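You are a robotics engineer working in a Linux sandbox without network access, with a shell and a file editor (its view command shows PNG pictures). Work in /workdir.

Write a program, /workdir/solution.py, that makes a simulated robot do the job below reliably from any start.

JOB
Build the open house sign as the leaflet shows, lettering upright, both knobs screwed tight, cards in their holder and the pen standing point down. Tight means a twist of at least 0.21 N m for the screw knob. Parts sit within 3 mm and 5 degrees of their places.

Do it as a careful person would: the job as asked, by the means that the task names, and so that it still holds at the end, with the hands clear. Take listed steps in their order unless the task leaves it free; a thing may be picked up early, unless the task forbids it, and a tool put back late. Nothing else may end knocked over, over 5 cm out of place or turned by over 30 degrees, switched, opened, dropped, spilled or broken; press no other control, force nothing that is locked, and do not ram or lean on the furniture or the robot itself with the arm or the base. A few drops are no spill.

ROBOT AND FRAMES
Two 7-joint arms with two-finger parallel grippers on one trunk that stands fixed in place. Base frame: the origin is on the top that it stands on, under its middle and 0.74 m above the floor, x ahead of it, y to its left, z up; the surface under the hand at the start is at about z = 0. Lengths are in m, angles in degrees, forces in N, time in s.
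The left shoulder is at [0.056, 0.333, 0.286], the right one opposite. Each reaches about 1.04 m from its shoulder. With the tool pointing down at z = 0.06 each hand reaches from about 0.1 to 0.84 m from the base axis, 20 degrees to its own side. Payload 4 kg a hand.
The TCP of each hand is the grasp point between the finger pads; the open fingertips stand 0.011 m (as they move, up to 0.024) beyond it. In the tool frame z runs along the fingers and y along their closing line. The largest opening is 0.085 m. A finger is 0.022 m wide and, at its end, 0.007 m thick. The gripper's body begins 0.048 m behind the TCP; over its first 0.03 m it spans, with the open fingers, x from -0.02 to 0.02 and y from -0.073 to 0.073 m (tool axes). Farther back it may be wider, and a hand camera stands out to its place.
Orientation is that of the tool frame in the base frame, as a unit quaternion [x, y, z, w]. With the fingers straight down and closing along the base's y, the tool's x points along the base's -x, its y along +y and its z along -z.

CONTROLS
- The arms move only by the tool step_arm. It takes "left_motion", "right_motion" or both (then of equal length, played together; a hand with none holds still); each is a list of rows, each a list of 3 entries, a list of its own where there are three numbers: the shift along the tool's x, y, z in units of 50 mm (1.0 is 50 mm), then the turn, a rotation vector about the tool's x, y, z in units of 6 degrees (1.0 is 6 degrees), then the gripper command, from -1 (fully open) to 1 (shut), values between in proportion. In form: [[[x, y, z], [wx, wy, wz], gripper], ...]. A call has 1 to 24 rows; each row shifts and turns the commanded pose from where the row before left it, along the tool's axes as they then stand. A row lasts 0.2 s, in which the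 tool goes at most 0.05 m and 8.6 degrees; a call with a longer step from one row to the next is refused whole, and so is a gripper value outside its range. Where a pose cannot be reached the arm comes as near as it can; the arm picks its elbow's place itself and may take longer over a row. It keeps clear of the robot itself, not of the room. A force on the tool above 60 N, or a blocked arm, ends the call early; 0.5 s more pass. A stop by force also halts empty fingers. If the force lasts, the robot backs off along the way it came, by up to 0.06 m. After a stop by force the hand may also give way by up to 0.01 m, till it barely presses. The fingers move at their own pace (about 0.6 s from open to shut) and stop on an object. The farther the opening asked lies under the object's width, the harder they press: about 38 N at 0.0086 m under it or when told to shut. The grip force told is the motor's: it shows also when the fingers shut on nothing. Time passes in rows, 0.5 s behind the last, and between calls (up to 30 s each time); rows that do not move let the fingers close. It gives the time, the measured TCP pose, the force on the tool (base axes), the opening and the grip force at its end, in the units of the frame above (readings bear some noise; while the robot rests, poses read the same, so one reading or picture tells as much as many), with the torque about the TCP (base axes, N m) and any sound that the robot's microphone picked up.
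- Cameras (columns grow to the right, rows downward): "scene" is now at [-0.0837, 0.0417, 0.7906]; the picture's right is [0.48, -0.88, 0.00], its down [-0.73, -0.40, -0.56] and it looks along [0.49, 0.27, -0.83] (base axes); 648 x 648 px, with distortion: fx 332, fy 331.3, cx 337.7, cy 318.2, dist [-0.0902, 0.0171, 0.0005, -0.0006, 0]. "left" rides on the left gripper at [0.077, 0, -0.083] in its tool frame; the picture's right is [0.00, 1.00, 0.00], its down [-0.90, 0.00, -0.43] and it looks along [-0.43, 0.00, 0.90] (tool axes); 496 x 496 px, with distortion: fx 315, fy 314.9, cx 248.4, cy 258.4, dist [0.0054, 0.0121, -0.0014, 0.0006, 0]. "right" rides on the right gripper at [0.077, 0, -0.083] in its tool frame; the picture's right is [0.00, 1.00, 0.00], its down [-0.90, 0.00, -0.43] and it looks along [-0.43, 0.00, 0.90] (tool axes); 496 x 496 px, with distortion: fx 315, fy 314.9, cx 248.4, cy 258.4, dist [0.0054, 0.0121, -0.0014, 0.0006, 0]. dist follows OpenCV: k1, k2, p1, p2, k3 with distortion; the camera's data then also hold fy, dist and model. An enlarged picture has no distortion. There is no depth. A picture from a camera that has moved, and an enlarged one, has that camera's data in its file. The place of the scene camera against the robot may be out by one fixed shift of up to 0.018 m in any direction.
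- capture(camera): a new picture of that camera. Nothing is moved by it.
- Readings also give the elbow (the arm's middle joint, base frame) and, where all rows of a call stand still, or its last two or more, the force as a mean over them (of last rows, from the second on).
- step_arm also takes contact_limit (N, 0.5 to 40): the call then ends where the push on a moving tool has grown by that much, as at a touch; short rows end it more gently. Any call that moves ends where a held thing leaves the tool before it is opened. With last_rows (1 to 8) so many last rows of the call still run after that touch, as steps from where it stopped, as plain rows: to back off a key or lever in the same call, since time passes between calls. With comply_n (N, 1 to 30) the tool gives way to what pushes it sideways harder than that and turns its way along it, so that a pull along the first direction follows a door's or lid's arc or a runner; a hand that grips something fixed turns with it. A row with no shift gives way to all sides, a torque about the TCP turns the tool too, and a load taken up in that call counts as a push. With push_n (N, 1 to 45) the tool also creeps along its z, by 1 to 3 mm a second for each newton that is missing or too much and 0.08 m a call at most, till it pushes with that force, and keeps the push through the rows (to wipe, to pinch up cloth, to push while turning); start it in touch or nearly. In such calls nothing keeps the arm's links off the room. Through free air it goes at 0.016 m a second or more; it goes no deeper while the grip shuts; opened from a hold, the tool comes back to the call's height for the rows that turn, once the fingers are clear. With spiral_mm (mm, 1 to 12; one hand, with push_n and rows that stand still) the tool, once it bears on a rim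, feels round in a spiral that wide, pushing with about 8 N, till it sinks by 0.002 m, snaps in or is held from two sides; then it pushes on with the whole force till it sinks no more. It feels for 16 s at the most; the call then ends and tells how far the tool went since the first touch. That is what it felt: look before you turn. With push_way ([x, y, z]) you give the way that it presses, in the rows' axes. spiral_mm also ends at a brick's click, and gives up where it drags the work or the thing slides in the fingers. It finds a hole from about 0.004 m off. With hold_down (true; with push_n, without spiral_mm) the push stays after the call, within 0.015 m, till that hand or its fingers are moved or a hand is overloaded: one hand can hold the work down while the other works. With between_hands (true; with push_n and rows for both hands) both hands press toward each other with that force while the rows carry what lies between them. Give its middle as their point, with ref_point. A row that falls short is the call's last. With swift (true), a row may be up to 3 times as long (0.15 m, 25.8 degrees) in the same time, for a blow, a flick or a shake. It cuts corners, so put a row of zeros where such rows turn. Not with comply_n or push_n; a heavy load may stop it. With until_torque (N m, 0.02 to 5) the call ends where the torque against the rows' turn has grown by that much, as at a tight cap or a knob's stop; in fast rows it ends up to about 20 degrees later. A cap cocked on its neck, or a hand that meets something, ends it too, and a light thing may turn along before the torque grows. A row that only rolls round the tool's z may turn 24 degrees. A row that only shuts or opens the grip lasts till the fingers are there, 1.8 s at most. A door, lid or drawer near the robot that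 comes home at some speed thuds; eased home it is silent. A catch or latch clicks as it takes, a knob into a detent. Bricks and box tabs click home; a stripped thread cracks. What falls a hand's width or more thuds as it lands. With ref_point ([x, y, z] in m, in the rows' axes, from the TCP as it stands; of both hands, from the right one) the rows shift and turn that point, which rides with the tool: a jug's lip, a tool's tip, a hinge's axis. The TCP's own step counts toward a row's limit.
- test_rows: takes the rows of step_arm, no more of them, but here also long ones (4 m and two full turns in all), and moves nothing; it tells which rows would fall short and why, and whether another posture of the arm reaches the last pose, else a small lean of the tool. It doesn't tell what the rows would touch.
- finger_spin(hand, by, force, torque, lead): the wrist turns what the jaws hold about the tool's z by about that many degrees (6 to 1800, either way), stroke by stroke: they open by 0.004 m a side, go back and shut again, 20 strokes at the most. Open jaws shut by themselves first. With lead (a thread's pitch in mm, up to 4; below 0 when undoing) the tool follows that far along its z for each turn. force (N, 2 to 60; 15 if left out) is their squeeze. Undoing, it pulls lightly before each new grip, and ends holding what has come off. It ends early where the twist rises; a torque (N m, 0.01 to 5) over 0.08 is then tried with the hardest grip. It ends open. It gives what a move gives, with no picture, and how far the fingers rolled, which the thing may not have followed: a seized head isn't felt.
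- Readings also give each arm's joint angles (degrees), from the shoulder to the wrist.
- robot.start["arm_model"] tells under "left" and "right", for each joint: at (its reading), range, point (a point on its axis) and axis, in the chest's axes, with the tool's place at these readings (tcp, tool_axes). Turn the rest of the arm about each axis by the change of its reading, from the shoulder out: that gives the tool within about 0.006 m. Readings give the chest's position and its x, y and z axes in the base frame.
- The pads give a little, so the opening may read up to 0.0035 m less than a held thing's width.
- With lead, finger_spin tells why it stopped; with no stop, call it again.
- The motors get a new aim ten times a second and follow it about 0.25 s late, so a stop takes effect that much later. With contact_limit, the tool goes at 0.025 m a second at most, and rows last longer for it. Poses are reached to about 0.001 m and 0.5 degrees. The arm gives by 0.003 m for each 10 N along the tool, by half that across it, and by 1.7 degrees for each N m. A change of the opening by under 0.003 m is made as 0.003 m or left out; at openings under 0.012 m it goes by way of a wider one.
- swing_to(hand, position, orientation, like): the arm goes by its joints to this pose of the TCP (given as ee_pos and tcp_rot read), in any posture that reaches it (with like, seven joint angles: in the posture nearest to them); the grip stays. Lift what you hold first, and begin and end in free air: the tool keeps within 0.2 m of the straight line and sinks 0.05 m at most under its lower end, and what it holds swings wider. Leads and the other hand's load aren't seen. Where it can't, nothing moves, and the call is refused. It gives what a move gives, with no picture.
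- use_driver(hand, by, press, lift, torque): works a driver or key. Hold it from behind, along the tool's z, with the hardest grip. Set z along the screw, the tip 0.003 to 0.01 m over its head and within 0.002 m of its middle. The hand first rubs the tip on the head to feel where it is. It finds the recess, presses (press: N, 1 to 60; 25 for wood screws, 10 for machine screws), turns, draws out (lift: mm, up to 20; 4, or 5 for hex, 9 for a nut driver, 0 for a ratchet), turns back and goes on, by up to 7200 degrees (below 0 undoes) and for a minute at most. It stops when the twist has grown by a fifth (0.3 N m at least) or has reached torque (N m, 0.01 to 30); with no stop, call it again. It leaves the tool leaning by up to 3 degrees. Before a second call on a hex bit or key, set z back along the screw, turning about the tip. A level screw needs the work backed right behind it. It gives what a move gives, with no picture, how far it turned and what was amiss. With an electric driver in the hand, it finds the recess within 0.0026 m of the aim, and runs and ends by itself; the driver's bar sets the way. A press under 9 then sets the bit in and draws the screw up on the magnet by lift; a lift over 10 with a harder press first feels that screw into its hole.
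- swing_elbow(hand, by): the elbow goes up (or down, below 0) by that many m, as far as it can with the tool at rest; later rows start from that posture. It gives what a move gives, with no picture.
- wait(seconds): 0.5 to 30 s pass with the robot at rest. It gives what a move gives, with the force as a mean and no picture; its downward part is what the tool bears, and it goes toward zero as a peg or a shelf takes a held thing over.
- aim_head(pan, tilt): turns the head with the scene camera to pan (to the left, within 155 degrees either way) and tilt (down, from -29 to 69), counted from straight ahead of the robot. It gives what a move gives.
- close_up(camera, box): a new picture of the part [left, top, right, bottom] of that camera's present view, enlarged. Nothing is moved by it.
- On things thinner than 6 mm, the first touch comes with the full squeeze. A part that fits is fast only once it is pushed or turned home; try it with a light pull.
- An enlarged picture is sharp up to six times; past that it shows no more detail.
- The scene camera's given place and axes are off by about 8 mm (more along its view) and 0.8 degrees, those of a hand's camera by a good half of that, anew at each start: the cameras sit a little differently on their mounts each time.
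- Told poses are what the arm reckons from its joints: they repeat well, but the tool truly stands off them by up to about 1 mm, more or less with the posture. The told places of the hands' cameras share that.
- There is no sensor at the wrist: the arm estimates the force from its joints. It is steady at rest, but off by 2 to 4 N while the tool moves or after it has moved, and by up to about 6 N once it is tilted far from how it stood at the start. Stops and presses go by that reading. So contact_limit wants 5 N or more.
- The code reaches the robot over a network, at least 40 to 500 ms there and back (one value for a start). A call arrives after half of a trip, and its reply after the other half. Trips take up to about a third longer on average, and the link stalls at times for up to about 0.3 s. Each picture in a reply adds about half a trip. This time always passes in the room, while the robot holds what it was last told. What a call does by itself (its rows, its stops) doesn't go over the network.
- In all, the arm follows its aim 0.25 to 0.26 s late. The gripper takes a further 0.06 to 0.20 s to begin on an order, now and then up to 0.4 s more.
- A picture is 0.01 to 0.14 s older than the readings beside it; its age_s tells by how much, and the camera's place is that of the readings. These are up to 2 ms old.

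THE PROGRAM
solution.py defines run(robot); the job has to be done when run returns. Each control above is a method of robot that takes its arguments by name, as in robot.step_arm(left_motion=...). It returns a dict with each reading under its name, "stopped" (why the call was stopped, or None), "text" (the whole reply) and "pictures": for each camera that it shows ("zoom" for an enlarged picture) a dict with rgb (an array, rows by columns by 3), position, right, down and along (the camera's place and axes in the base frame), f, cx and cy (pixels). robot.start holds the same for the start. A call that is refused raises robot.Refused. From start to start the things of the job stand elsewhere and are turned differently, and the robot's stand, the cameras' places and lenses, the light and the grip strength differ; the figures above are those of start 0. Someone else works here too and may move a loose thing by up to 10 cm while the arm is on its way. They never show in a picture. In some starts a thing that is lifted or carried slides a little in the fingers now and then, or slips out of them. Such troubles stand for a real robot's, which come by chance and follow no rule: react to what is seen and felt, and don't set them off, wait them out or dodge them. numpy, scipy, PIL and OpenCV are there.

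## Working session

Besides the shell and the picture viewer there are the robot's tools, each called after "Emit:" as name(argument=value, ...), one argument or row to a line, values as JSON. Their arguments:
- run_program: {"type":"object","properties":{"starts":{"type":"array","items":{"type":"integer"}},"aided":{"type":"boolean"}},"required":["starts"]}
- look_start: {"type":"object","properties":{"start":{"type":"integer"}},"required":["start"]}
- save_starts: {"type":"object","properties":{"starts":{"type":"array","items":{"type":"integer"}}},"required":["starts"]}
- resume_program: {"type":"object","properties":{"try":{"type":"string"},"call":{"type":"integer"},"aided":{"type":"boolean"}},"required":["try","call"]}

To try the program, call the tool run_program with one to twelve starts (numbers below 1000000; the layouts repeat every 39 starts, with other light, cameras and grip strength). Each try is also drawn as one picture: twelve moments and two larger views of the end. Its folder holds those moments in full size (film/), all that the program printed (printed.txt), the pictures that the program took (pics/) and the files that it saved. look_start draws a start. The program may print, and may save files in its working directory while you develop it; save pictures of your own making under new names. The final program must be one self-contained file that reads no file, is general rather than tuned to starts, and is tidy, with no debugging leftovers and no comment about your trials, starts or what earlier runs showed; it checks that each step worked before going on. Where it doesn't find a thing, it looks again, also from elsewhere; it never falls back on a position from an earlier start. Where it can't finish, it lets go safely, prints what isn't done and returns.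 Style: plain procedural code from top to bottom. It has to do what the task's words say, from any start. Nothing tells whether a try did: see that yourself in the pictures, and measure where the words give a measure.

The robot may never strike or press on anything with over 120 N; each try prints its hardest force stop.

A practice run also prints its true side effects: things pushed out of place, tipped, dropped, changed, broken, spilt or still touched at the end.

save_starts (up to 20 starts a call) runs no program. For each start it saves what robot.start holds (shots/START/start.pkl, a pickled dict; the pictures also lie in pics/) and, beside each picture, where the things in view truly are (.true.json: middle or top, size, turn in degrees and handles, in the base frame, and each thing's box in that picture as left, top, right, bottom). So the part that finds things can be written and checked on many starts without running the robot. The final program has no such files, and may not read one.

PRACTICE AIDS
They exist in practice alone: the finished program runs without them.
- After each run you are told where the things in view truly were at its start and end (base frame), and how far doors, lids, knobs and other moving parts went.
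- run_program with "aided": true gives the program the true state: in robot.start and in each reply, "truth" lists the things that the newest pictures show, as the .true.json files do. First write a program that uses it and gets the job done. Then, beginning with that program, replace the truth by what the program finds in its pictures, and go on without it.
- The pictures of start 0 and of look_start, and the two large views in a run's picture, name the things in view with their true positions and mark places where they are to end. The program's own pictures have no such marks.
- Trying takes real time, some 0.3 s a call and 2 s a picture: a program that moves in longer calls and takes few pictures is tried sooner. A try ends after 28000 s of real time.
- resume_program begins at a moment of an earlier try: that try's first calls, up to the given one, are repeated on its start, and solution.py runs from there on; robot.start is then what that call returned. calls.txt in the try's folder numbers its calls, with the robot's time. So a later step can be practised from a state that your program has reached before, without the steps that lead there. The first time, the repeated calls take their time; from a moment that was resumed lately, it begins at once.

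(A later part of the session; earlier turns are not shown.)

```bash
cd /workdir && wc -l src/*.py && ./lg 016 24 | tail -120
```

```text
  137 src/a_geom.py
  104 src/b_fit.py
  104 src/c_arm.py
  184 src/d_parts.py
  148 src/e_move.py
  132 src/f_see.py
  253 src/g_find.py
  121 src/h_plan.py
  412 src/i_job.py
 1595 total
174 266.5    fit green strip pic 173 n 1 sh 0.59 p 0.81 (0.3247 0.6426 0.0230 y90.0 t0.5) err[-0.3 -2.4  0. ] T[y-90 t0] 
174 266.5    fit green strip pic 173 n 3 sh 0.71 p 0.74 (0.3249 0.6485 0.0234 y90.3 t1.8) err[-0.1  3.5  0.4] T[y-90 t0] 
174 266.5    fit green strip pic 173 n 1 sh 0.79 p 0.61 (0.3248 0.6483 0.0262 y89.4 t6.1) err[-0.2  3.3  3.2] T[y-90 t0] 
174 266.5 plan green strip cost 8.3 tool (0.327 0.641 0.053 lean 13 cam 89) grasp [ 0. -6. 42.] to [0.331, 0.39, 0.034] t0 0.1s
178 273.6    fit green strip pic 178 n 1 sh 0.69 p 0.90 (0.3246 0.6476 0.0262 y89.7 t6.1) err[-0.4  2.6  3.2] T[y-90 t0] 
178 273.6 plan green strip cost 3.7 tool (0.327 0.640 0.053 lean 13 cam 89) grasp [ 0. -6. 42.] to [0.331, 0.39, 0.034] t0 0.0s
181 278.3 grip 0.000 -> 0.0064 24.3
188 285.5    fit green strip pic 187 n 1 sh 0.65 p 0.73 (0.3315 0.3891 0.2303 y89.7 t1.3) err[0.5 1.1 3.3] T[y-90 t4] host 0.86
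188 285.5    fit green strip pic 187 n 45 sh 0.65 p 0.88 (0.3316 0.3895 0.2250 y90.1 t2.6) err[ 0.6  1.5 -2. ] T[y-90 t4] 
188 285.5    fit green strip pic 187 n 1 sh 0.71 p 0.86 (0.3314 0.3895 0.2258 y89.7 t3.1) err[ 0.4  1.5 -1.2] T[y-90 t4] host 0.86
188 285.5 load moved [-0.5  0.2  4.2  0.  -3.   0.3] host shift [-0.   0.8  0. ] w 0.006
188 285.5 TROUBLE in put : the green strip has slipped too far in the fingers
190 290.6 PRINT the green strip has slipped too far in the fingers; trying again
195 296.0    fit green strip pic 194 n 1 sh 0.74 p 0.85 (0.3249 0.6472 0.0598 y89.7 t6.2) err[-0.1  0.2 -1.2] T[y-90 t5] 
195 296.0 load moved [-0.9 -0.3 -0.2 -0.1  0.2 -0. ] host shift [0. 0. 0.] w 0.006
198 298.6    stop: step_arm contact F [0.8, -0.3, 1.3] w 0.006
199 301.5 lowered short 0.7 (0.328 0.641 0.058 lean 16 cam 89) F [0.8, -0.2, 0.9]
200 302.5 grip 0.015 -> 0.0148 0.0
204 304.7    fit green strip pic 203 n 1 sh 0.59 p 0.84 (0.3242 0.6482 0.0275 y89.1 t5.9) err[-0.8  0.2 -0.5] T[y-90 t3] 
204 304.7    fit green strip pic 203 n 3 sh 0.73 p 0.91 (0.3246 0.6463 0.0230 y90.0 t1.7) err[-0.4 -1.7 -5. ] T[y-90 t3] 
204 304.7    fit green strip pic 203 n 1 sh 0.73 p 0.85 (0.3251 0.6454 0.0253 y89.7 t4.1) err[ 0.1 -2.6 -2.7] T[y-90 t3] 
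204 304.7    fit green strip pic 203 n 1 sh 0.67 p 0.92 (0.3247 0.6465 0.0230 y90.2 t0.0) err[-0.3 -1.5 -5. ] T[y-90 t3] 
204 304.7 NOT IN PLACE green strip [ -5.8 256.2 -26.    0.   -0.    0.1]
204 304.7 plan green strip cost 14.1 tool (0.325 0.629 0.050 lean 3 cam 90) grasp [  0. -18.  42.] to [0.331, 0.39, 0.034] t0 0.1s
207 308.2    fit green strip pic 207 n 1 sh 0.76 p 0.91 (0.3247 0.6466 0.0230 y89.8 t0.0) err[-0.3 -1.4 -5. ] T[y-90 t3] 
207 308.2 plan green strip cost 10.0 tool (0.325 0.629 0.050 lean 3 cam 90) grasp [  0. -18.  42.] to [0.331, 0.39, 0.034] t0 0.0s
210 312.8 grip 0.000 -> 0.0060 23.3
218 322.4    fit green strip pic 217 n 1 sh 0.53 p 0.67 (0.3311 0.3913 0.2302 y90.3 t0.3) err[ 0.1 -1.7 -5.8] T[y-90 t3] host 0.84
218 322.4    fit green strip pic 217 n 45 sh 0.55 p 0.86 (0.3311 0.3962 0.2309 y90.3 t0.4) err[ 0.1  3.2 -5.1] T[y-90 t3] 
218 322.4    fit green strip pic 217 n 1 sh 0.56 p 0.86 (0.3311 0.3965 0.2313 y90.3 t0.4) err[ 0.1  3.5 -4.7] T[y-90 t3] host 0.85
218 322.4 load moved [ 5.7  0.3 -0.9  0.2 -0.4 -0.2] host shift [-0.1  0.2  0. ] w 0.006
218 322.4 TROUBLE in put : the green strip has slipped too far in the fingers
220 327.8 PRINT the green strip has slipped too far in the fingers; trying again
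225 333.0    fit green strip pic 224 n 1 sh 0.85 p 0.84 (0.3262 0.6480 0.0600 y89.4 t5.9) err[ 0.2  4.  -2. ] T[y-91 t7] 
225 333.0 load moved [ 0.   0.1 -1.3  0.  -1.   0.3] host shift [0. 0. 0.] w 0.006
228 335.7    stop: step_arm contact F [1.8, 0.0, 0.4] w 0.006
229 338.8 lowered short 1.4 (0.327 0.624 0.051 lean 9 cam 89) F [3.0, 0.2, 1.1]
230 339.9 grip 0.015 -> 0.0148 0.1
234 342.4    fit green strip pic 233 n 1 sh 0.67 p 0.87 (0.3245 0.6477 0.0278 y89.6 t5.2) err[-0.5  1.7  4.8] T[y-90 t0] 
234 342.4    fit green strip pic 233 n 3 sh 0.73 p 0.87 (0.3254 0.6473 0.0233 y89.8 t1.0) err[0.4 1.3 0.3] T[y-90 t0] 
234 342.4    fit green strip pic 233 n 1 sh 0.73 p 0.86 (0.3255 0.6473 0.0233 y89.8 t1.3) err[0.5 1.3 0.3] T[y-90 t0] 
234 342.4    fit green strip pic 233 n 1 sh 0.70 p 0.88 (0.3252 0.6472 0.0230 y89.7 t0.0) err[0.2 1.2 0. ] T[y-90 t0] 
234 342.4 NOT IN PLACE green strip [ -5.2 256.9 -26.   -0.   -0.   -0.4]
234 342.4 plan green strip cost 16.0 tool (0.325 0.629 0.050 lean 3 cam 90) grasp [  0. -18.  42.] to [0.331, 0.39, 0.034] t0 0.1s
237 345.4    fit green strip pic 237 n 1 sh 0.85 p 0.91 (0.3252 0.6468 0.0230 y89.7 t0.0) err[0.2 0.8 0. ] T[y-90 t0] 
237 345.4 plan green strip cost 11.9 tool (0.325 0.629 0.050 lean 3 cam 90) grasp [  0. -18.  42.] to [0.331, 0.39, 0.034] t0 0.0s
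240 349.9 grip 0.000 -> 0.0060 24.2
247 357.2    fit green strip pic 246 n 1 sh 0.82 p 0.83 (0.3310 0.3909 0.2304 y89.7 t0.5) err[ 1.   0.9 -0.6] T[y-90 t0] host 0.86
247 357.2 load moved [ 0.2 -0.  -0.4 -0.4 -0.1  0.2] host shift [-0.   0.2  0. ] w 0.006
253 363.2    fit green strip pic 252 n 1 sh 0.83 p 0.71 (0.3316 0.3903 0.1800 y89.9 t0.4) err[ 0.6  0.3 -1. ] T[y-90 t1] 
253 363.2 load moved [-0.3  0.1  0.  -0.4 -0.2 -0.2] host shift [0. 0. 0.] w 0.006
254 363.2    stop: step_arm contact F [-1.0, -0.9, -0.5] w 0.006
255 370.9 lowered short -0.4 (0.331 0.373 0.075 lean 3 cam 90) F [-0.9, -1.0, -0.6]
256 372.3 grip 0.015 -> 0.0148 0.1
260 376.0    fit green strip pic 259 n 1 sh 0.93 p 0.86 (0.3306 0.3903 0.0483 y90.0 t1.9) err[ 0.6  0.3 -0.7] T[y-90 t0] 
260 376.0    fit green strip pic 259 n 1 sh 0.86 p 0.78 (0.3311 0.3903 0.0490 y90.0 t0.0) err[1.1 0.3 0. ] T[y-90 t0] 
260 376.0 in place green strip [ 0.3  0.   0.   0.  -0.  -0.1]
260 376.0 === bring red panel
265 381.9    fit red panel pic 264 n 1 sh 0.84 p 0.87 (0.3900 0.6446 0.0499 y90.0 t0.7) err[ 0.  -0.4 -1.1] T[y-90 t0] 
265 381.9    fit red panel pic 264 n 3 sh 0.84 p 0.87 (0.3901 0.6446 0.0500 y90.0 t0.7) err[ 0.1 -0.4 -1. ] T[y-90 t0] 
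265 381.9    fit red panel pic 264 n 1 sh 0.84 p 0.87 (0.3899 0.6446 0.0495 y90.1 t1.0) err[-0.1 -0.4 -1.5] T[y-90 t0] 
265 381.9    fit red panel pic 264 n 1 sh 0.80 p 0.85 (0.3905 0.6447 0.0510 y89.7 t0.0) err[ 0.5 -0.3  0. ] T[y-90 t0] 
265 381.9 plan red panel cost 0.6 tool (0.391 0.645 0.088 lean 3 cam 90) grasp [ 0.  0. 80.] to [0.331, 0.39, 0.064] t0 0.1s
268 385.9    fit red panel pic 268 n 1 sh 0.80 p 0.88 (0.3908 0.6449 0.0510 y90.0 t0.0) err[ 0.8 -0.1  0. ] T[y-90 t0] 
268 385.9 plan red panel cost -3.7 tool (0.391 0.645 0.088 lean 3 cam 90) grasp [ 0.  0. 80.] to [0.331, 0.39, 0.064] t0 0.1s
271 391.0 grip 0.000 -> 0.0060 23.9
278 399.6    fit red panel pic 277 n 1 sh 0.88 p 0.87 (0.3318 0.3914 0.2565 y90.0 t0.5) err[ 0.8  1.4 -1.5] T[y-90 t0] host 0.82
278 399.6 load moved [ 0.3  0.3  1.4 -0.7 -0.1 -0. ] host shift [-0.5 -0.3  0. ] w 0.006
284 405.4    fit red panel pic 283 n 1 sh 0.87 p 0.84 (0.3300 0.3894 0.2087 y90.0 t0.2) err[ 1.   0.4 -1.3] T[y-90 t1] 
284 405.4 load moved [-0.4 -0.   0.  -0.3 -0.2 -0. ] host shift [0. 0. 0.] w 0.006
285 410.6 lowered short -1.5 (0.330 0.390 0.144 lean 3 cam 90) F [0.6, -2.8, 3.6]
286 412.0 grip 0.015 -> 0.0148 0.0
290 415.4    fit red panel pic 289 n 1 sh 0.83 p 0.80 (0.3303 0.3899 0.1060 y90.1 t0.7) err[ 1.3  0.9 -1. ] T[y-90 t0] 
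290 415.4 in place red panel [ 0.  -0.3 -1.   0.1 -0.7  0.1]
290 415.4 === bring blue strip
296 422.0    fit blue strip pic 295 n 1 sh 0.72 p 0.70 (0.2602 0.6447 0.0227 y90.2 t0.4) err[ 0.2 -0.3 -0.3] T[y-90 t0] 
296 422.0    fit blue strip pic 295 n 3 sh 0.77 p 0.65 (0.2606 0.6447 0.0226 y89.8 t1.4) err[ 0.6 -0.3 -0.4] T[y-90 t0] 
296 422.0    fit blue strip pic 295 n 1 sh 0.89 p 0.68 (0.2617 0.6448 0.0199 y90.5 t7.7) err[ 1.7 -0.2 -3.1] T[y-90 t0] 
296 422.0 plan blue strip cost 3.8 tool (0.258 0.646 0.047 lean 8 cam 90) grasp [ 0.  0. 42.] to [0.331, 0.39, 0.15] t0 0.1s
299 425.7    fit blue strip pic 299 n 1 sh 0.64 p 0.88 (0.2617 0.6450 0.0199 y90.2 t7.7) err[ 1.7 -0.  -3.1] T[y-90 t0] 
299 425.7 plan blue strip cost -0.4 tool (0.258 0.646 0.047 lean 8 cam 90) grasp [ 0.  0. 42.] to [0.331, 0.39, 0.15] t0 0.0s
302 430.4 grip 0.000 -> 0.0060 23.4
309 437.8    fit blue strip pic 308 n 1 sh 0.66 p 0.73 (0.3313 0.3899 0.2305 y90.1 t0.3) err[ 0.3  0.9 -2.5] T[y-90 t3] host 0.84
309 437.8    fit blue strip pic 308 n 45 sh 0.82 p 0.70 (0.3313 0.3897 0.2323 y89.9 t2.3) err[ 0.3  0.7 -0.7] T[y-90 t3] 
309 437.8    fit blue strip pic 308 n 1 sh 0.82 p 0.65 (0.3316 0.3897 0.2325 y90.1 t2.6) err[ 0.6  0.7 -0.5] T[y-90 t3] host 0.84
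309 437.8 load moved [-2.1  0.2 -1.7 -0.8  2.3 -0. ] host shift [-0.4  0.2  0. ] w 0.006
315 445.3    fit blue strip pic 314 n 1 sh 0.83 p 0.68 (0.3308 0.3905 0.1805 y89.9 t0.3) err[ 0.8  0.5 -0.5] T[y-90 t1] 
315 445.3 load moved [ 0.1 -0.2 -0.  -0.1 -0.2  0.1] host shift [0. 0. 0.] w 0.006
316 447.0 lowered short -0.5 (0.331 0.392 0.190 lean 2 cam 90) F [-1.2, -0.8, 4.3]
317 448.4 grip 0.015 -> 0.0148 0.0
321 450.9    fit blue strip pic 320 n 1 sh 0.79 p 0.78 (0.3303 0.3901 0.1642 y90.0 t1.0) err[ 0.3  0.1 -0.8] T[y-90 t0] 
321 450.9 in place blue strip [-0.2 -0.3 -0.8 -0.3 -0.9 -0.1]
321 450.9 === bring rail
326 456.1    fit rail pic 325 n 1 sh 0.93 p 0.53 (0.4306 0.3900 0.0255 y-89.9 t0.2) err[ 0.6 -0.   0.5] T[y-90 t0] 
326 456.1    fit rail pic 325 n 3 sh 0.93 p 0.53 (0.4306 0.3900 0.0255 y-89.9 t0.2) err[ 0.6 -0.   0.5] T[y-90 t0] 
326 456.1    fit rail pic 325 n 1 sh 0.93 p 0.53 (0.4306 0.3900 0.0255 y-89.9 t0.3) err[ 0.6 -0.   0.5] T[y-90 t0] 
326 456.1    fit rail pic 325 n 1 sh 0.89 p 0.53 (0.4306 0.3900 0.0250 y-89.9 t0.0) err[0.6 0.  0. ] T[y-90 t0] 
326 456.1 plan rail cost 1.3 tool (0.431 0.408 0.041 lean 6 cam 90) grasp [  0. -18.  21.] to [0.331, 0.39, 0.181] t0 0.1s
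329 461.7    fit rail pic 329 n 1 sh 0.90 p 0.62 (0.4305 0.3903 0.0250 y-89.9 t0.0) err[0.5 0.3 0. ] T[y-90 t0] 
329 461.7 plan rail cost -3.1 tool (0.431 0.408 0.041 lean 6 cam 90) grasp [  0. -18.  21.] to [0.331, 0.39, 0.181] t0 0.0s
332 466.4 grip 0.000 -> 0.0220 24.6
339 472.5    fit rail pic 338 n 1 sh 0.69 p 0.63 (0.3320 0.3894 0.2205 y-89.5 t1.1) err[ 1.  -0.6  4.5] T[y-90 t4] host 0.82
339 472.5    fit rail pic 338 n 45 sh 0.92 p 0.69 (0.3314 0.3900 0.2147 y-89.8 t3.7) err[ 0.4 -0.  -1.3] T[y-90 t4] 
339 472.5    fit rail pic 338 n 1 sh 0.94 p 0.69 (0.3315 0.3897 0.2160 y-89.9 t3.7) err[ 0.5 -0.3 -0. ] T[y-90 t4] host 0.84
339 472.5 load moved [-2.2  0.2  3.1 -0.2  3.6 -0. ] host shift [0.2 0.1 0. ] w 0.022
342 476.7    stop: step_arm contact F [-0.4, 0.0, 1.5] w 0.022
343 479.6 lowered short 1.2 (0.331 0.410 0.206 lean 3 cam 90) F [-1.0, -0.9, 0.2]
344 480.6 grip 0.031 -> 0.0312 0.1
348 482.8    fit rail pic 347 n 1 sh 0.89 p 0.74 (0.3311 0.3907 0.1863 y-90.0 t0.4) err[ 0.1 -0.3 -0.7] T[y-90 t0] 
348 482.8 in place rail [  0.4   0.5   0.3  -0.6  -0.  180. ]
348 482.8 === bring first knob
348 482.8 TROUBLE in plan_move : there is no way to grip the first knob
350 490.1 PRINT there is no way to grip the first knob; trying again
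357 499.3    fit first knob pic 356 n 1 sh 0.62 p 0.94 (0.2559 0.1504 0.0265 y14.0 t1.7) err[ 0.9  0.4 -0.5] T[y17 t0] 
357 499.3    fit first knob pic 356 n 6 sh 0.61 p 0.95 (0.2560 0.1503 0.0267 y91.4 t1.7) err[ 1.   0.3 -0.3] T[y17 t0] 
357 499.3    fit first knob pic 356 n 1 sh 0.62 p 0.95 (0.2561 0.1503 0.0266 y91.5 t2.1) err[ 1.1  0.3 -0.4] T[y17 t0] 
357 499.3    fit first knob pic 356 n 1 sh 0.58 p 0.94 (0.2561 0.1502 0.0267 y92.1 t0.0) err[ 1.1  0.2 -0.3] T[y17 t0] 
357 499.3 TROUBLE in plan_move : there is no way to grip the first knob
359 507.1 PRINT Stopped: there is no way to grip the first knob. Not in place: first knob, second knob, holder, cards, pen.
360 514.0 END cpu 49 pics 91
```

```bash
cd /workdir && cat src/a_geom.py src/b_fit.py src/c_arm.py
```

```text
import cv2
import numpy as np
from scipy.spatial.transform import Rotation

# ---------------------------------------------------------------- frames

X, Y, Z = np.eye(3)


def frame(p=(0, 0, 0), R=None):
    T = np.eye(4)
    T[:3, 3] = p
    if R is not None:
        T[:3, :3] = R
    return T


def turn(axis, degrees):
    return frame(R=cv2.Rodrigues(np.radians(degrees) * np.asarray(axis, float))[0])


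def nudge(x):
    """Frame from a shift (m) and a rotation vector (degrees)."""
    return frame(x[:3], cv2.Rodrigues(np.radians(np.asarray(x[3:6], float)))[0])


def offset(T):
    """Shift (m) and rotation vector (degrees) of a frame."""
    return np.r_[T[:3, 3], np.degrees(Rotation.from_matrix(T[:3, :3]).as_rotvec())]


def inv(T):
    return frame(-T[:3, :3].T @ T[:3, 3], T[:3, :3].T)


def apply(T, points):
    return np.asarray(points, float) @ T[:3, :3].T + T[:3, 3]


def norm(v):
    return np.linalg.norm(v, axis=-1)


def unit(v):
    v = np.asarray(v, float)
    return v / np.maximum(norm(v), 1e-12)[..., None]


def angle(a, b):
    return np.degrees(np.arccos(np.clip(unit(a) @ unit(b), -1, 1)))


def heading(v):
    return np.degrees(np.arctan2(v[1], v[0]))


def wrap(degrees):
    return (degrees + 180) % 360 - 180


def shifted(T, d):
    return frame(d) @ T


def about(point, T):
    """The turn T taken about a point."""
    return frame(point) @ T @ frame(-np.asarray(point))


# ---------------------------------------------------------------- edge models
# An edge is a row: two ends, the normals of its two faces, and 1 if it shows only as an outline.

def box_edges(lo, hi):
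    rows = []
    for k in range(3):
        i, j = (k + 1) % 3, (k + 2) % 3
        for si in (-1, 1):
            for sj in (-1, 1):
                a = np.array(lo, float)
                a[i], a[j] = (hi if si > 0 else lo)[i], (hi if sj > 0 else lo)[j]
                b = a.copy()
                b[k] = hi[k]
                rows.append(np.r_[a, b, si * np.eye(3)[i], sj * np.eye(3)[j], 0])
    return np.array(rows)


def rim_edges(corners, z, up=Z):
    pts = np.c_[np.array(corners, float), np.full(len(corners), z)]
    return np.array([np.r_[a, b, up, up, 0] for a, b in zip(pts, np.roll(pts, -1, 0))])


def rectangle(x, y, half_x, half_y):
    return [(x - half_x, y - half_y), (x + half_x, y - half_y), (x + half_x, y + half_y), (x - half_x, y + half_y)]


def circle(x, y, radius, sides=24):
    a = np.arange(sides) * 2 * np.pi / sides
    return np.c_[x + radius * np.cos(a), y + radius * np.sin(a)]


def lathe_edges(profile, creases=(), sides=36):
    """Edges of a body turned about z from (radius, z) points that go from foot to top."""
    a = np.arange(sides + 1) * 2 * np.pi / sides
    ring = np.c_[np.cos(a), np.sin(a), 0 * a]
    between = unit(ring[1:] + ring[:-1])
    points = [r * ring + z * Z for r, z in profile]
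    faces = [unit((z1 - z0) * between + (r0 - r1) * Z) for (r0, z0), (r1, z1) in zip(profile, profile[1:])]
    faces = [np.tile(-Z, (sides, 1))] + faces + [np.tile(Z, (sides, 1))]
    rows = []
    for k, p in enumerate(points):
        rows.append(np.c_[p[:-1], p[1:], faces[k], faces[k + 1], np.full(sides, k not in creases)])
        if k:
            rows.append(np.c_[points[k - 1][:-1], p[:-1], faces[k], np.roll(faces[k], 1, 0), np.ones(sides)])
    return np.vstack(rows)


def solid(lo, hi, T=None):
    """A box as its middle's frame and its half sizes."""
    lo, hi = np.array(lo, float), np.array(hi, float)
    middle = frame((lo + hi) / 2)
    return (middle if T is None else T @ middle), (hi - lo) / 2


def placed(T, solids):
    return [(T @ S, half) for S, half in solids]


def hidden(eye, points, solids, margin=0.0):
    """Which points lie behind one of the solids, seen from the eye."""
    out = np.zeros(len(points), bool)
    for S, half in solids:
        o = (eye - S[:3, 3]) @ S[:3, :3]
        d = (points - eye) @ S[:3, :3] + 1e-12
        t0, t1 = (-half - margin - o) / d, (half + margin - o) / d
        near, far = np.minimum(t0, t1).max(1), np.maximum(t0, t1).min(1)
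        out |= (near < far) & (near < 1) & (near > 0)
    return out

# ---------------------------------------------------------------- fitting models to pictures

def project(view, points):
    """Pixels of points given in the camera's frame."""
    return points[..., :2] / np.maximum(points[..., 2:], 1e-3) * view['f'] + view['centre']


def pick(image, uv):
    """The nearest pixels; the rim's for points outside the picture."""
    at = np.clip(uv + 0.5, 0, np.array(image.shape[1::-1]) - 1).astype(np.int32)
    return image[at[..., 1], at[..., 0]]


def edge_points(view, model, M, screens=(), step=5.0):
    """Points on the edges that show, closer on short ones, and their directions; M leads into the camera's frame."""
    E = model['edges']
    eye = np.linalg.inv(M)[:3, 3]
    sight = unit(eye - (E[:, :3] + E[:, 3:6]) / 2)
    first, second = (sight * E[:, 6:9]).sum(1) > 0, (sight * E[:, 9:12]).sum(1) > 0
    E = E[np.where(E[:, 12] > 0, first != second, first | second)]
    E = E[(apply(M, E[:, :3])[:, 2] > 0.02) & (apply(M, E[:, 3:6])[:, 2] > 0.02)]
    length = np.minimum(norm(project(view, apply(M, E[:, :3])) - project(view, apply(M, E[:, 3:6]))), 4000)
    size, square = norm(E[:, :3] - E[:, 3:6]), np.abs(E[:, 6:12]).sum(1) == 2
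    length *= np.where(square & (size > 0.005), np.sqrt(size.max(initial=0) / size) ** 0.8, 1)
    ends = np.cumsum(length)
    marks = np.arange(step / 2, ends[-1] if len(ends) else 0, step)
    which = np.searchsorted(ends, marks)
    share = (ends[which] - marks) / length[which]
    along = E[which, 3:6] - E[which, :3]
    points = E[which, 3:6] - share[:, None] * along
    seen = pick(view['open'], project(view, apply(M, points))) > 0
    points, along = points[seen], unit(along[seen])
    seen = ~hidden(eye, points, model['cores'], -0.0004) & ~hidden(np.zeros(3), apply(M, points), screens, -0.0004)
    return points[seen], along[seen]


def edge_normals(view, M, points, along):
    uv = project(view, apply(M, points))
    tangent = unit(project(view, apply(M, points + 1e-4 * along)) - uv)
    return uv, tangent[:, ::-1] * [1, -1]


def sample(image, uv):
    uv = uv.astype(np.float32)
    return cv2.remap(image, uv[..., 0], uv[..., 1], cv2.INTER_LINEAR, borderMode=cv2.BORDER_REPLICATE)


def nearest_edges(view, uv, normal, reach):
    """For each point the likeliest edge across it: how far off in pixels, and how clear (0 to 1)."""
    span = int(np.ceil(reach)) + 2
    steps = np.arange(-span, span + 1)
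    line = uv[:, None] + steps[None, :, None] * normal[:, None]
    side = (normal[:, ::-1] * [1, -1])[:, None]
    profile = sum(sample(view['image'], line + k * side) for k in (-2, -1, 0, 1, 2)) / 5
    slope = norm(profile[:, 2:] - profile[:, :-2])
    mid, before, after = slope[:, 1:-1], slope[:, :-2], slope[:, 2:]
    clear = mid ** 2 / (mid ** 2 + view['faint'] ** 2) * ((mid >= before) & (mid > after))
    best = np.argmax(clear * mid ** 0.3 * np.exp(-0.5 * (steps[2:-2] / (0.6 * reach)) ** 2), 1)
    rows = np.arange(len(uv))
    m, b, a = mid[rows, best], before[rows, best], after[rows, best]
    fine = np.clip(0.5 * (a - b) / np.maximum(2 * m - a - b, 1e-9), -0.5, 0.5)
    return steps[2:-2][best] + fine, clear[rows, best]


def fit(jobs, sigma, reach, step=5.0):
    """Finds the numbers x (0 give or take sigma) that lay models on their edges in pictures.

    A job is (view, model, function from x to the model's frame in the camera's, screens in the camera's frame).
    reach is how far off (m) the edges may be at first. Gives x and, for each job, how many edge points it has and found."""
    sigma = np.array(sigma, float)
    x = np.zeros(len(sigma))
    free = np.flatnonzero(sigma)
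    tally = np.zeros((len(jobs), 2))
    for narrowing in (1, 0.6, 0.35, 0.2, 0.1, 0.05, 0):
        marks = []
        for k, (view, model, place, screens) in enumerate(jobs):
            M = place(x)
            points, along = edge_points(view, model, M, screens, step)
            tally[k] = 0
            if len(points) < 4:
                continue
            uv, normal = edge_normals(view, M, points, along)
            scale = view['f'] / np.median(apply(M, points)[:, 2])
            pixels = np.clip(reach * narrowing * scale, 2.5, 60)
            off, clear = nearest_edges(view, uv, normal, pixels)
            tally[k] = len(off), np.sum(clear * np.exp(-0.5 * (off / max(1.2, 0.0003 * scale)) ** 2))
            marks.append((view, place, points, uv + off[:, None] * normal, normal, clear, pixels))
        for _ in range(3):
            H, g = np.eye(len(free)), -x[free] / sigma[free]
            for view, place, points, goal, normal, clear, pixels in marks:
                M = place(x)
                now = project(view, apply(M, points))
                miss = ((goal - now) * normal).sum(1)
                J = np.zeros((len(points), len(free)))
                for i, k in enumerate(free):
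                    moved = place(x + 1e-3 * sigma * (np.arange(len(x)) == k))
                    if not np.array_equal(moved, M):
                        J[:, i] = ((project(view, apply(moved, points)) - now) * normal).sum(1) * 1e3
                weight = clear / (1 + (miss / (0.3 * pixels)) ** 2) ** 2 / (0.6 * pixels) ** 2
                H += J.T @ (weight[:, None] * J)
                g += J.T @ (weight * miss)
            x[free] += np.linalg.solve(H, g) * sigma[free]
    return x, tally

# ---------------------------------------------------------------- the arm's shape and reach

SHOULDER = np.array([0.06, 0.33, 0.286])
UPPER_ARM, FOREARM, HAND, SIDESTEP = 0.4208, 0.3143, 0.3095, 0.0246
JOINT_LOW = np.array([-150, -60, 10, -105, 8, -165])
JOINT_HIGH = np.array([150, 100, 141.5, 105, 112, 165])
DOWN = turn(Y, 180)
MOUNT = frame([0.077, 0, -0.0827]) @ turn(Z, 90) @ turn(X, -25.5)
WIDEST = 0.0853
ROBOT_BODY = ([solid([-0.02, -0.048, 0], [0.02, 0.048, 0.34], frame(SHOULDER * [1, 1, 0]) @ turn(Z, a))
               for a in (0, 45, 90, 135)]
              + [solid([-0.05, -0.045, 0], [0.06, 0.045, 0.9])])


def fingertip(width):
    """How far the fingers end beyond the TCP."""
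    return np.sqrt(0.0575 ** 2 - (width / 2 - 0.0057) ** 2) - 0.033


def chain(a, b, count, xs, radius):
    """Balls along a finger's link from a to b (both given as y, z)."""
    return [(x, y, z, radius) for y, z in np.linspace(a, b, count) for x in xs]


def hand_balls(width):
    """The gripper, its camera and the wrist as balls (x, y, z, radius) in the tool's frame."""
    w, tip = width / 2, fingertip(width)
    crank = 0.8 * (1 - width / WIDEST)
    knuckle = (0.0306 + 0.0317 * np.cos(crank - 0.12), -0.0835 + 0.0317 * np.sin(crank - 0.12))
    joint = (w + 0.0257, tip - 0.052)
    finger = (chain((w, tip), (w + 0.0065, tip), 2, (-0.011, 0, 0.011), 0)
              + chain((w + 0.0033, tip - 0.007), (w + 0.0033, tip - 0.034), 4, (-0.0077, 0.0077), 0.0033)
              + chain((w + 0.008, tip - 0.011), (w + 0.008, tip - 0.035), 3, (-0.003, 0.003), 0.005)
              + chain((w + 0.016, tip - 0.044), joint, 2, (0,), 0.008)
              + chain(joint, knuckle, 5, (0,), 0.0075)
              + chain((0.046, -0.08), (0.046, -0.08), 1, (0,), 0.012)
              + chain((w + 0.0085, tip - 0.0445), (0.0132, -0.0775), 3, (-0.0135, 0.0135), 0.006))
    side = finger + [(-0.015, 0.022, -0.08, 0.016), (0.015, 0.022, -0.08, 0.016), (0.058, 0.025, -0.175, 0.025)]
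    middle = ([(0, 0, -0.1, 0.038), (0.083, 0, -0.097, 0.021), (0.055, 0, -0.112, 0.014),
               (-0.04, 0, -0.105, 0.02), (-0.04, 0, -0.128, 0.02)]
              + [(0, 0, z, 0.046) for z in (-0.135, -0.17, -0.21, -0.25)] + [(0, 0, -HAND, 0.06)])
    return np.vstack([side, np.array(side) * [1, -1, 1, 1], middle])


HAND_BALLS = np.array([hand_balls(mm / 1000) for mm in range(86)], np.float32)


def balls_at(width):
    return HAND_BALLS[np.clip(np.round(np.asarray(width) * 1000).astype(int), 0, 85)]


def clearance(tools, balls, solids, floor=0.0):
    """The least gap (up to 0.04 m) between the balls and the table or the solids, for each pose of the tool."""
    tools = tools.astype(np.float32)
    centres = balls[..., :3].astype(np.float32) @ tools[:, :3, :3].transpose(0, 2, 1) + tools[:, None, :3, 3]
    radii = np.broadcast_to(balls[..., 3], centres.shape[:2])
    least = np.minimum((centres[..., 2] - radii).min(1) - floor, 0.04)
    lo, hi = centres.min(0) - radii[0, :, None] - 0.04, centres.max(0) + radii[0, :, None] + 0.04
    for S, half in solids:
        span = np.abs(S[:3, :3]) @ half
        near = ((lo < S[:3, 3] + span) & (hi > S[:3, 3] - span)).all(1)
        if near.any():
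            q = np.abs((centres[:, near] - np.float32(S[:3, 3])) @ np.float32(S[:3, :3])) - np.float32(half)
            outside = np.maximum(q, 0)
            gaps = np.sqrt(np.einsum('nki,nki->nk', outside, outside)) - radii[:, near]
            least = np.minimum(least, np.where(gaps > 0, gaps, -1).min(1))
    return least


def turns(axis, degrees):
    return Rotation.from_rotvec(np.radians(degrees)[:, None] * axis).as_matrix()


def joints_for(tools):
    """Angles of joints 1, 2, 4, 5, 6 and 7 for poses of the tool, with the elbow up and joint 3 at zero."""
    x, y, h = (tools[:, :3, 3] - HAND * tools[:, :3, 2] - SHOULDER).T
    r = np.sqrt(np.maximum(x * x + y * y - SIDESTEP ** 2, 1e-6))
    d = np.hypot(r, h)
    lift = np.arccos(np.clip((UPPER_ARM ** 2 + d * d - FOREARM ** 2) / (2 * UPPER_ARM * d), -1, 1))
    bend = np.arccos(np.clip((d * d - UPPER_ARM ** 2 - FOREARM ** 2) / (2 * UPPER_ARM * FOREARM), -1, 1))
    j1, j2, j4 = np.degrees([np.arctan2(SIDESTEP, r) - np.arctan2(y, x), np.arctan2(r, h) - lift, bend])
    W = turns(Y, -j2 - j4) @ turns(Z, j1) @ tools[:, :3, :3]
    j5, j6, j7 = np.degrees([np.arctan2(W[:, 1, 2], W[:, 0, 2]), np.arccos(np.clip(W[:, 2, 2], -1, 1)),
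                             np.arctan2(-W[:, 2, 1], W[:, 2, 0])])
    return np.c_[j1, j2, j4, j5, j6, j7]


def tools_for(joints):
    j1, j2, j4, j5, j6, j7 = joints.T
    plane = turns(Z, -j1)
    upper, fore = plane @ turns(Y, j2), plane @ turns(Y, j2 + j4)
    tools = np.tile(np.eye(4), (len(joints), 1, 1))
    tools[:, :3, :3] = fore @ turns(Z, j5) @ turns(Y, j6) @ turns(Z, j7 + 180)
    tools[:, :3, 3] = (SHOULDER + SIDESTEP * plane[:, :, 1] + UPPER_ARM * upper[:, :, 2] + FOREARM * fore[:, :, 2]
                       + HAND * tools[:, :3, 2])
    return tools


def strain(tools):
    """Zero for poses that the arm reaches with ease, more near its limits, infinite beyond them."""
    joints = joints_for(tools)
    spare = np.minimum(joints - JOINT_LOW, JOINT_HIGH - joints) / [20, 20, 5, 30, 15, 25]
    return np.where(spare.min(1) < 0, np.inf, (np.maximum(1 - spare, 0) ** 2).sum(1))
```

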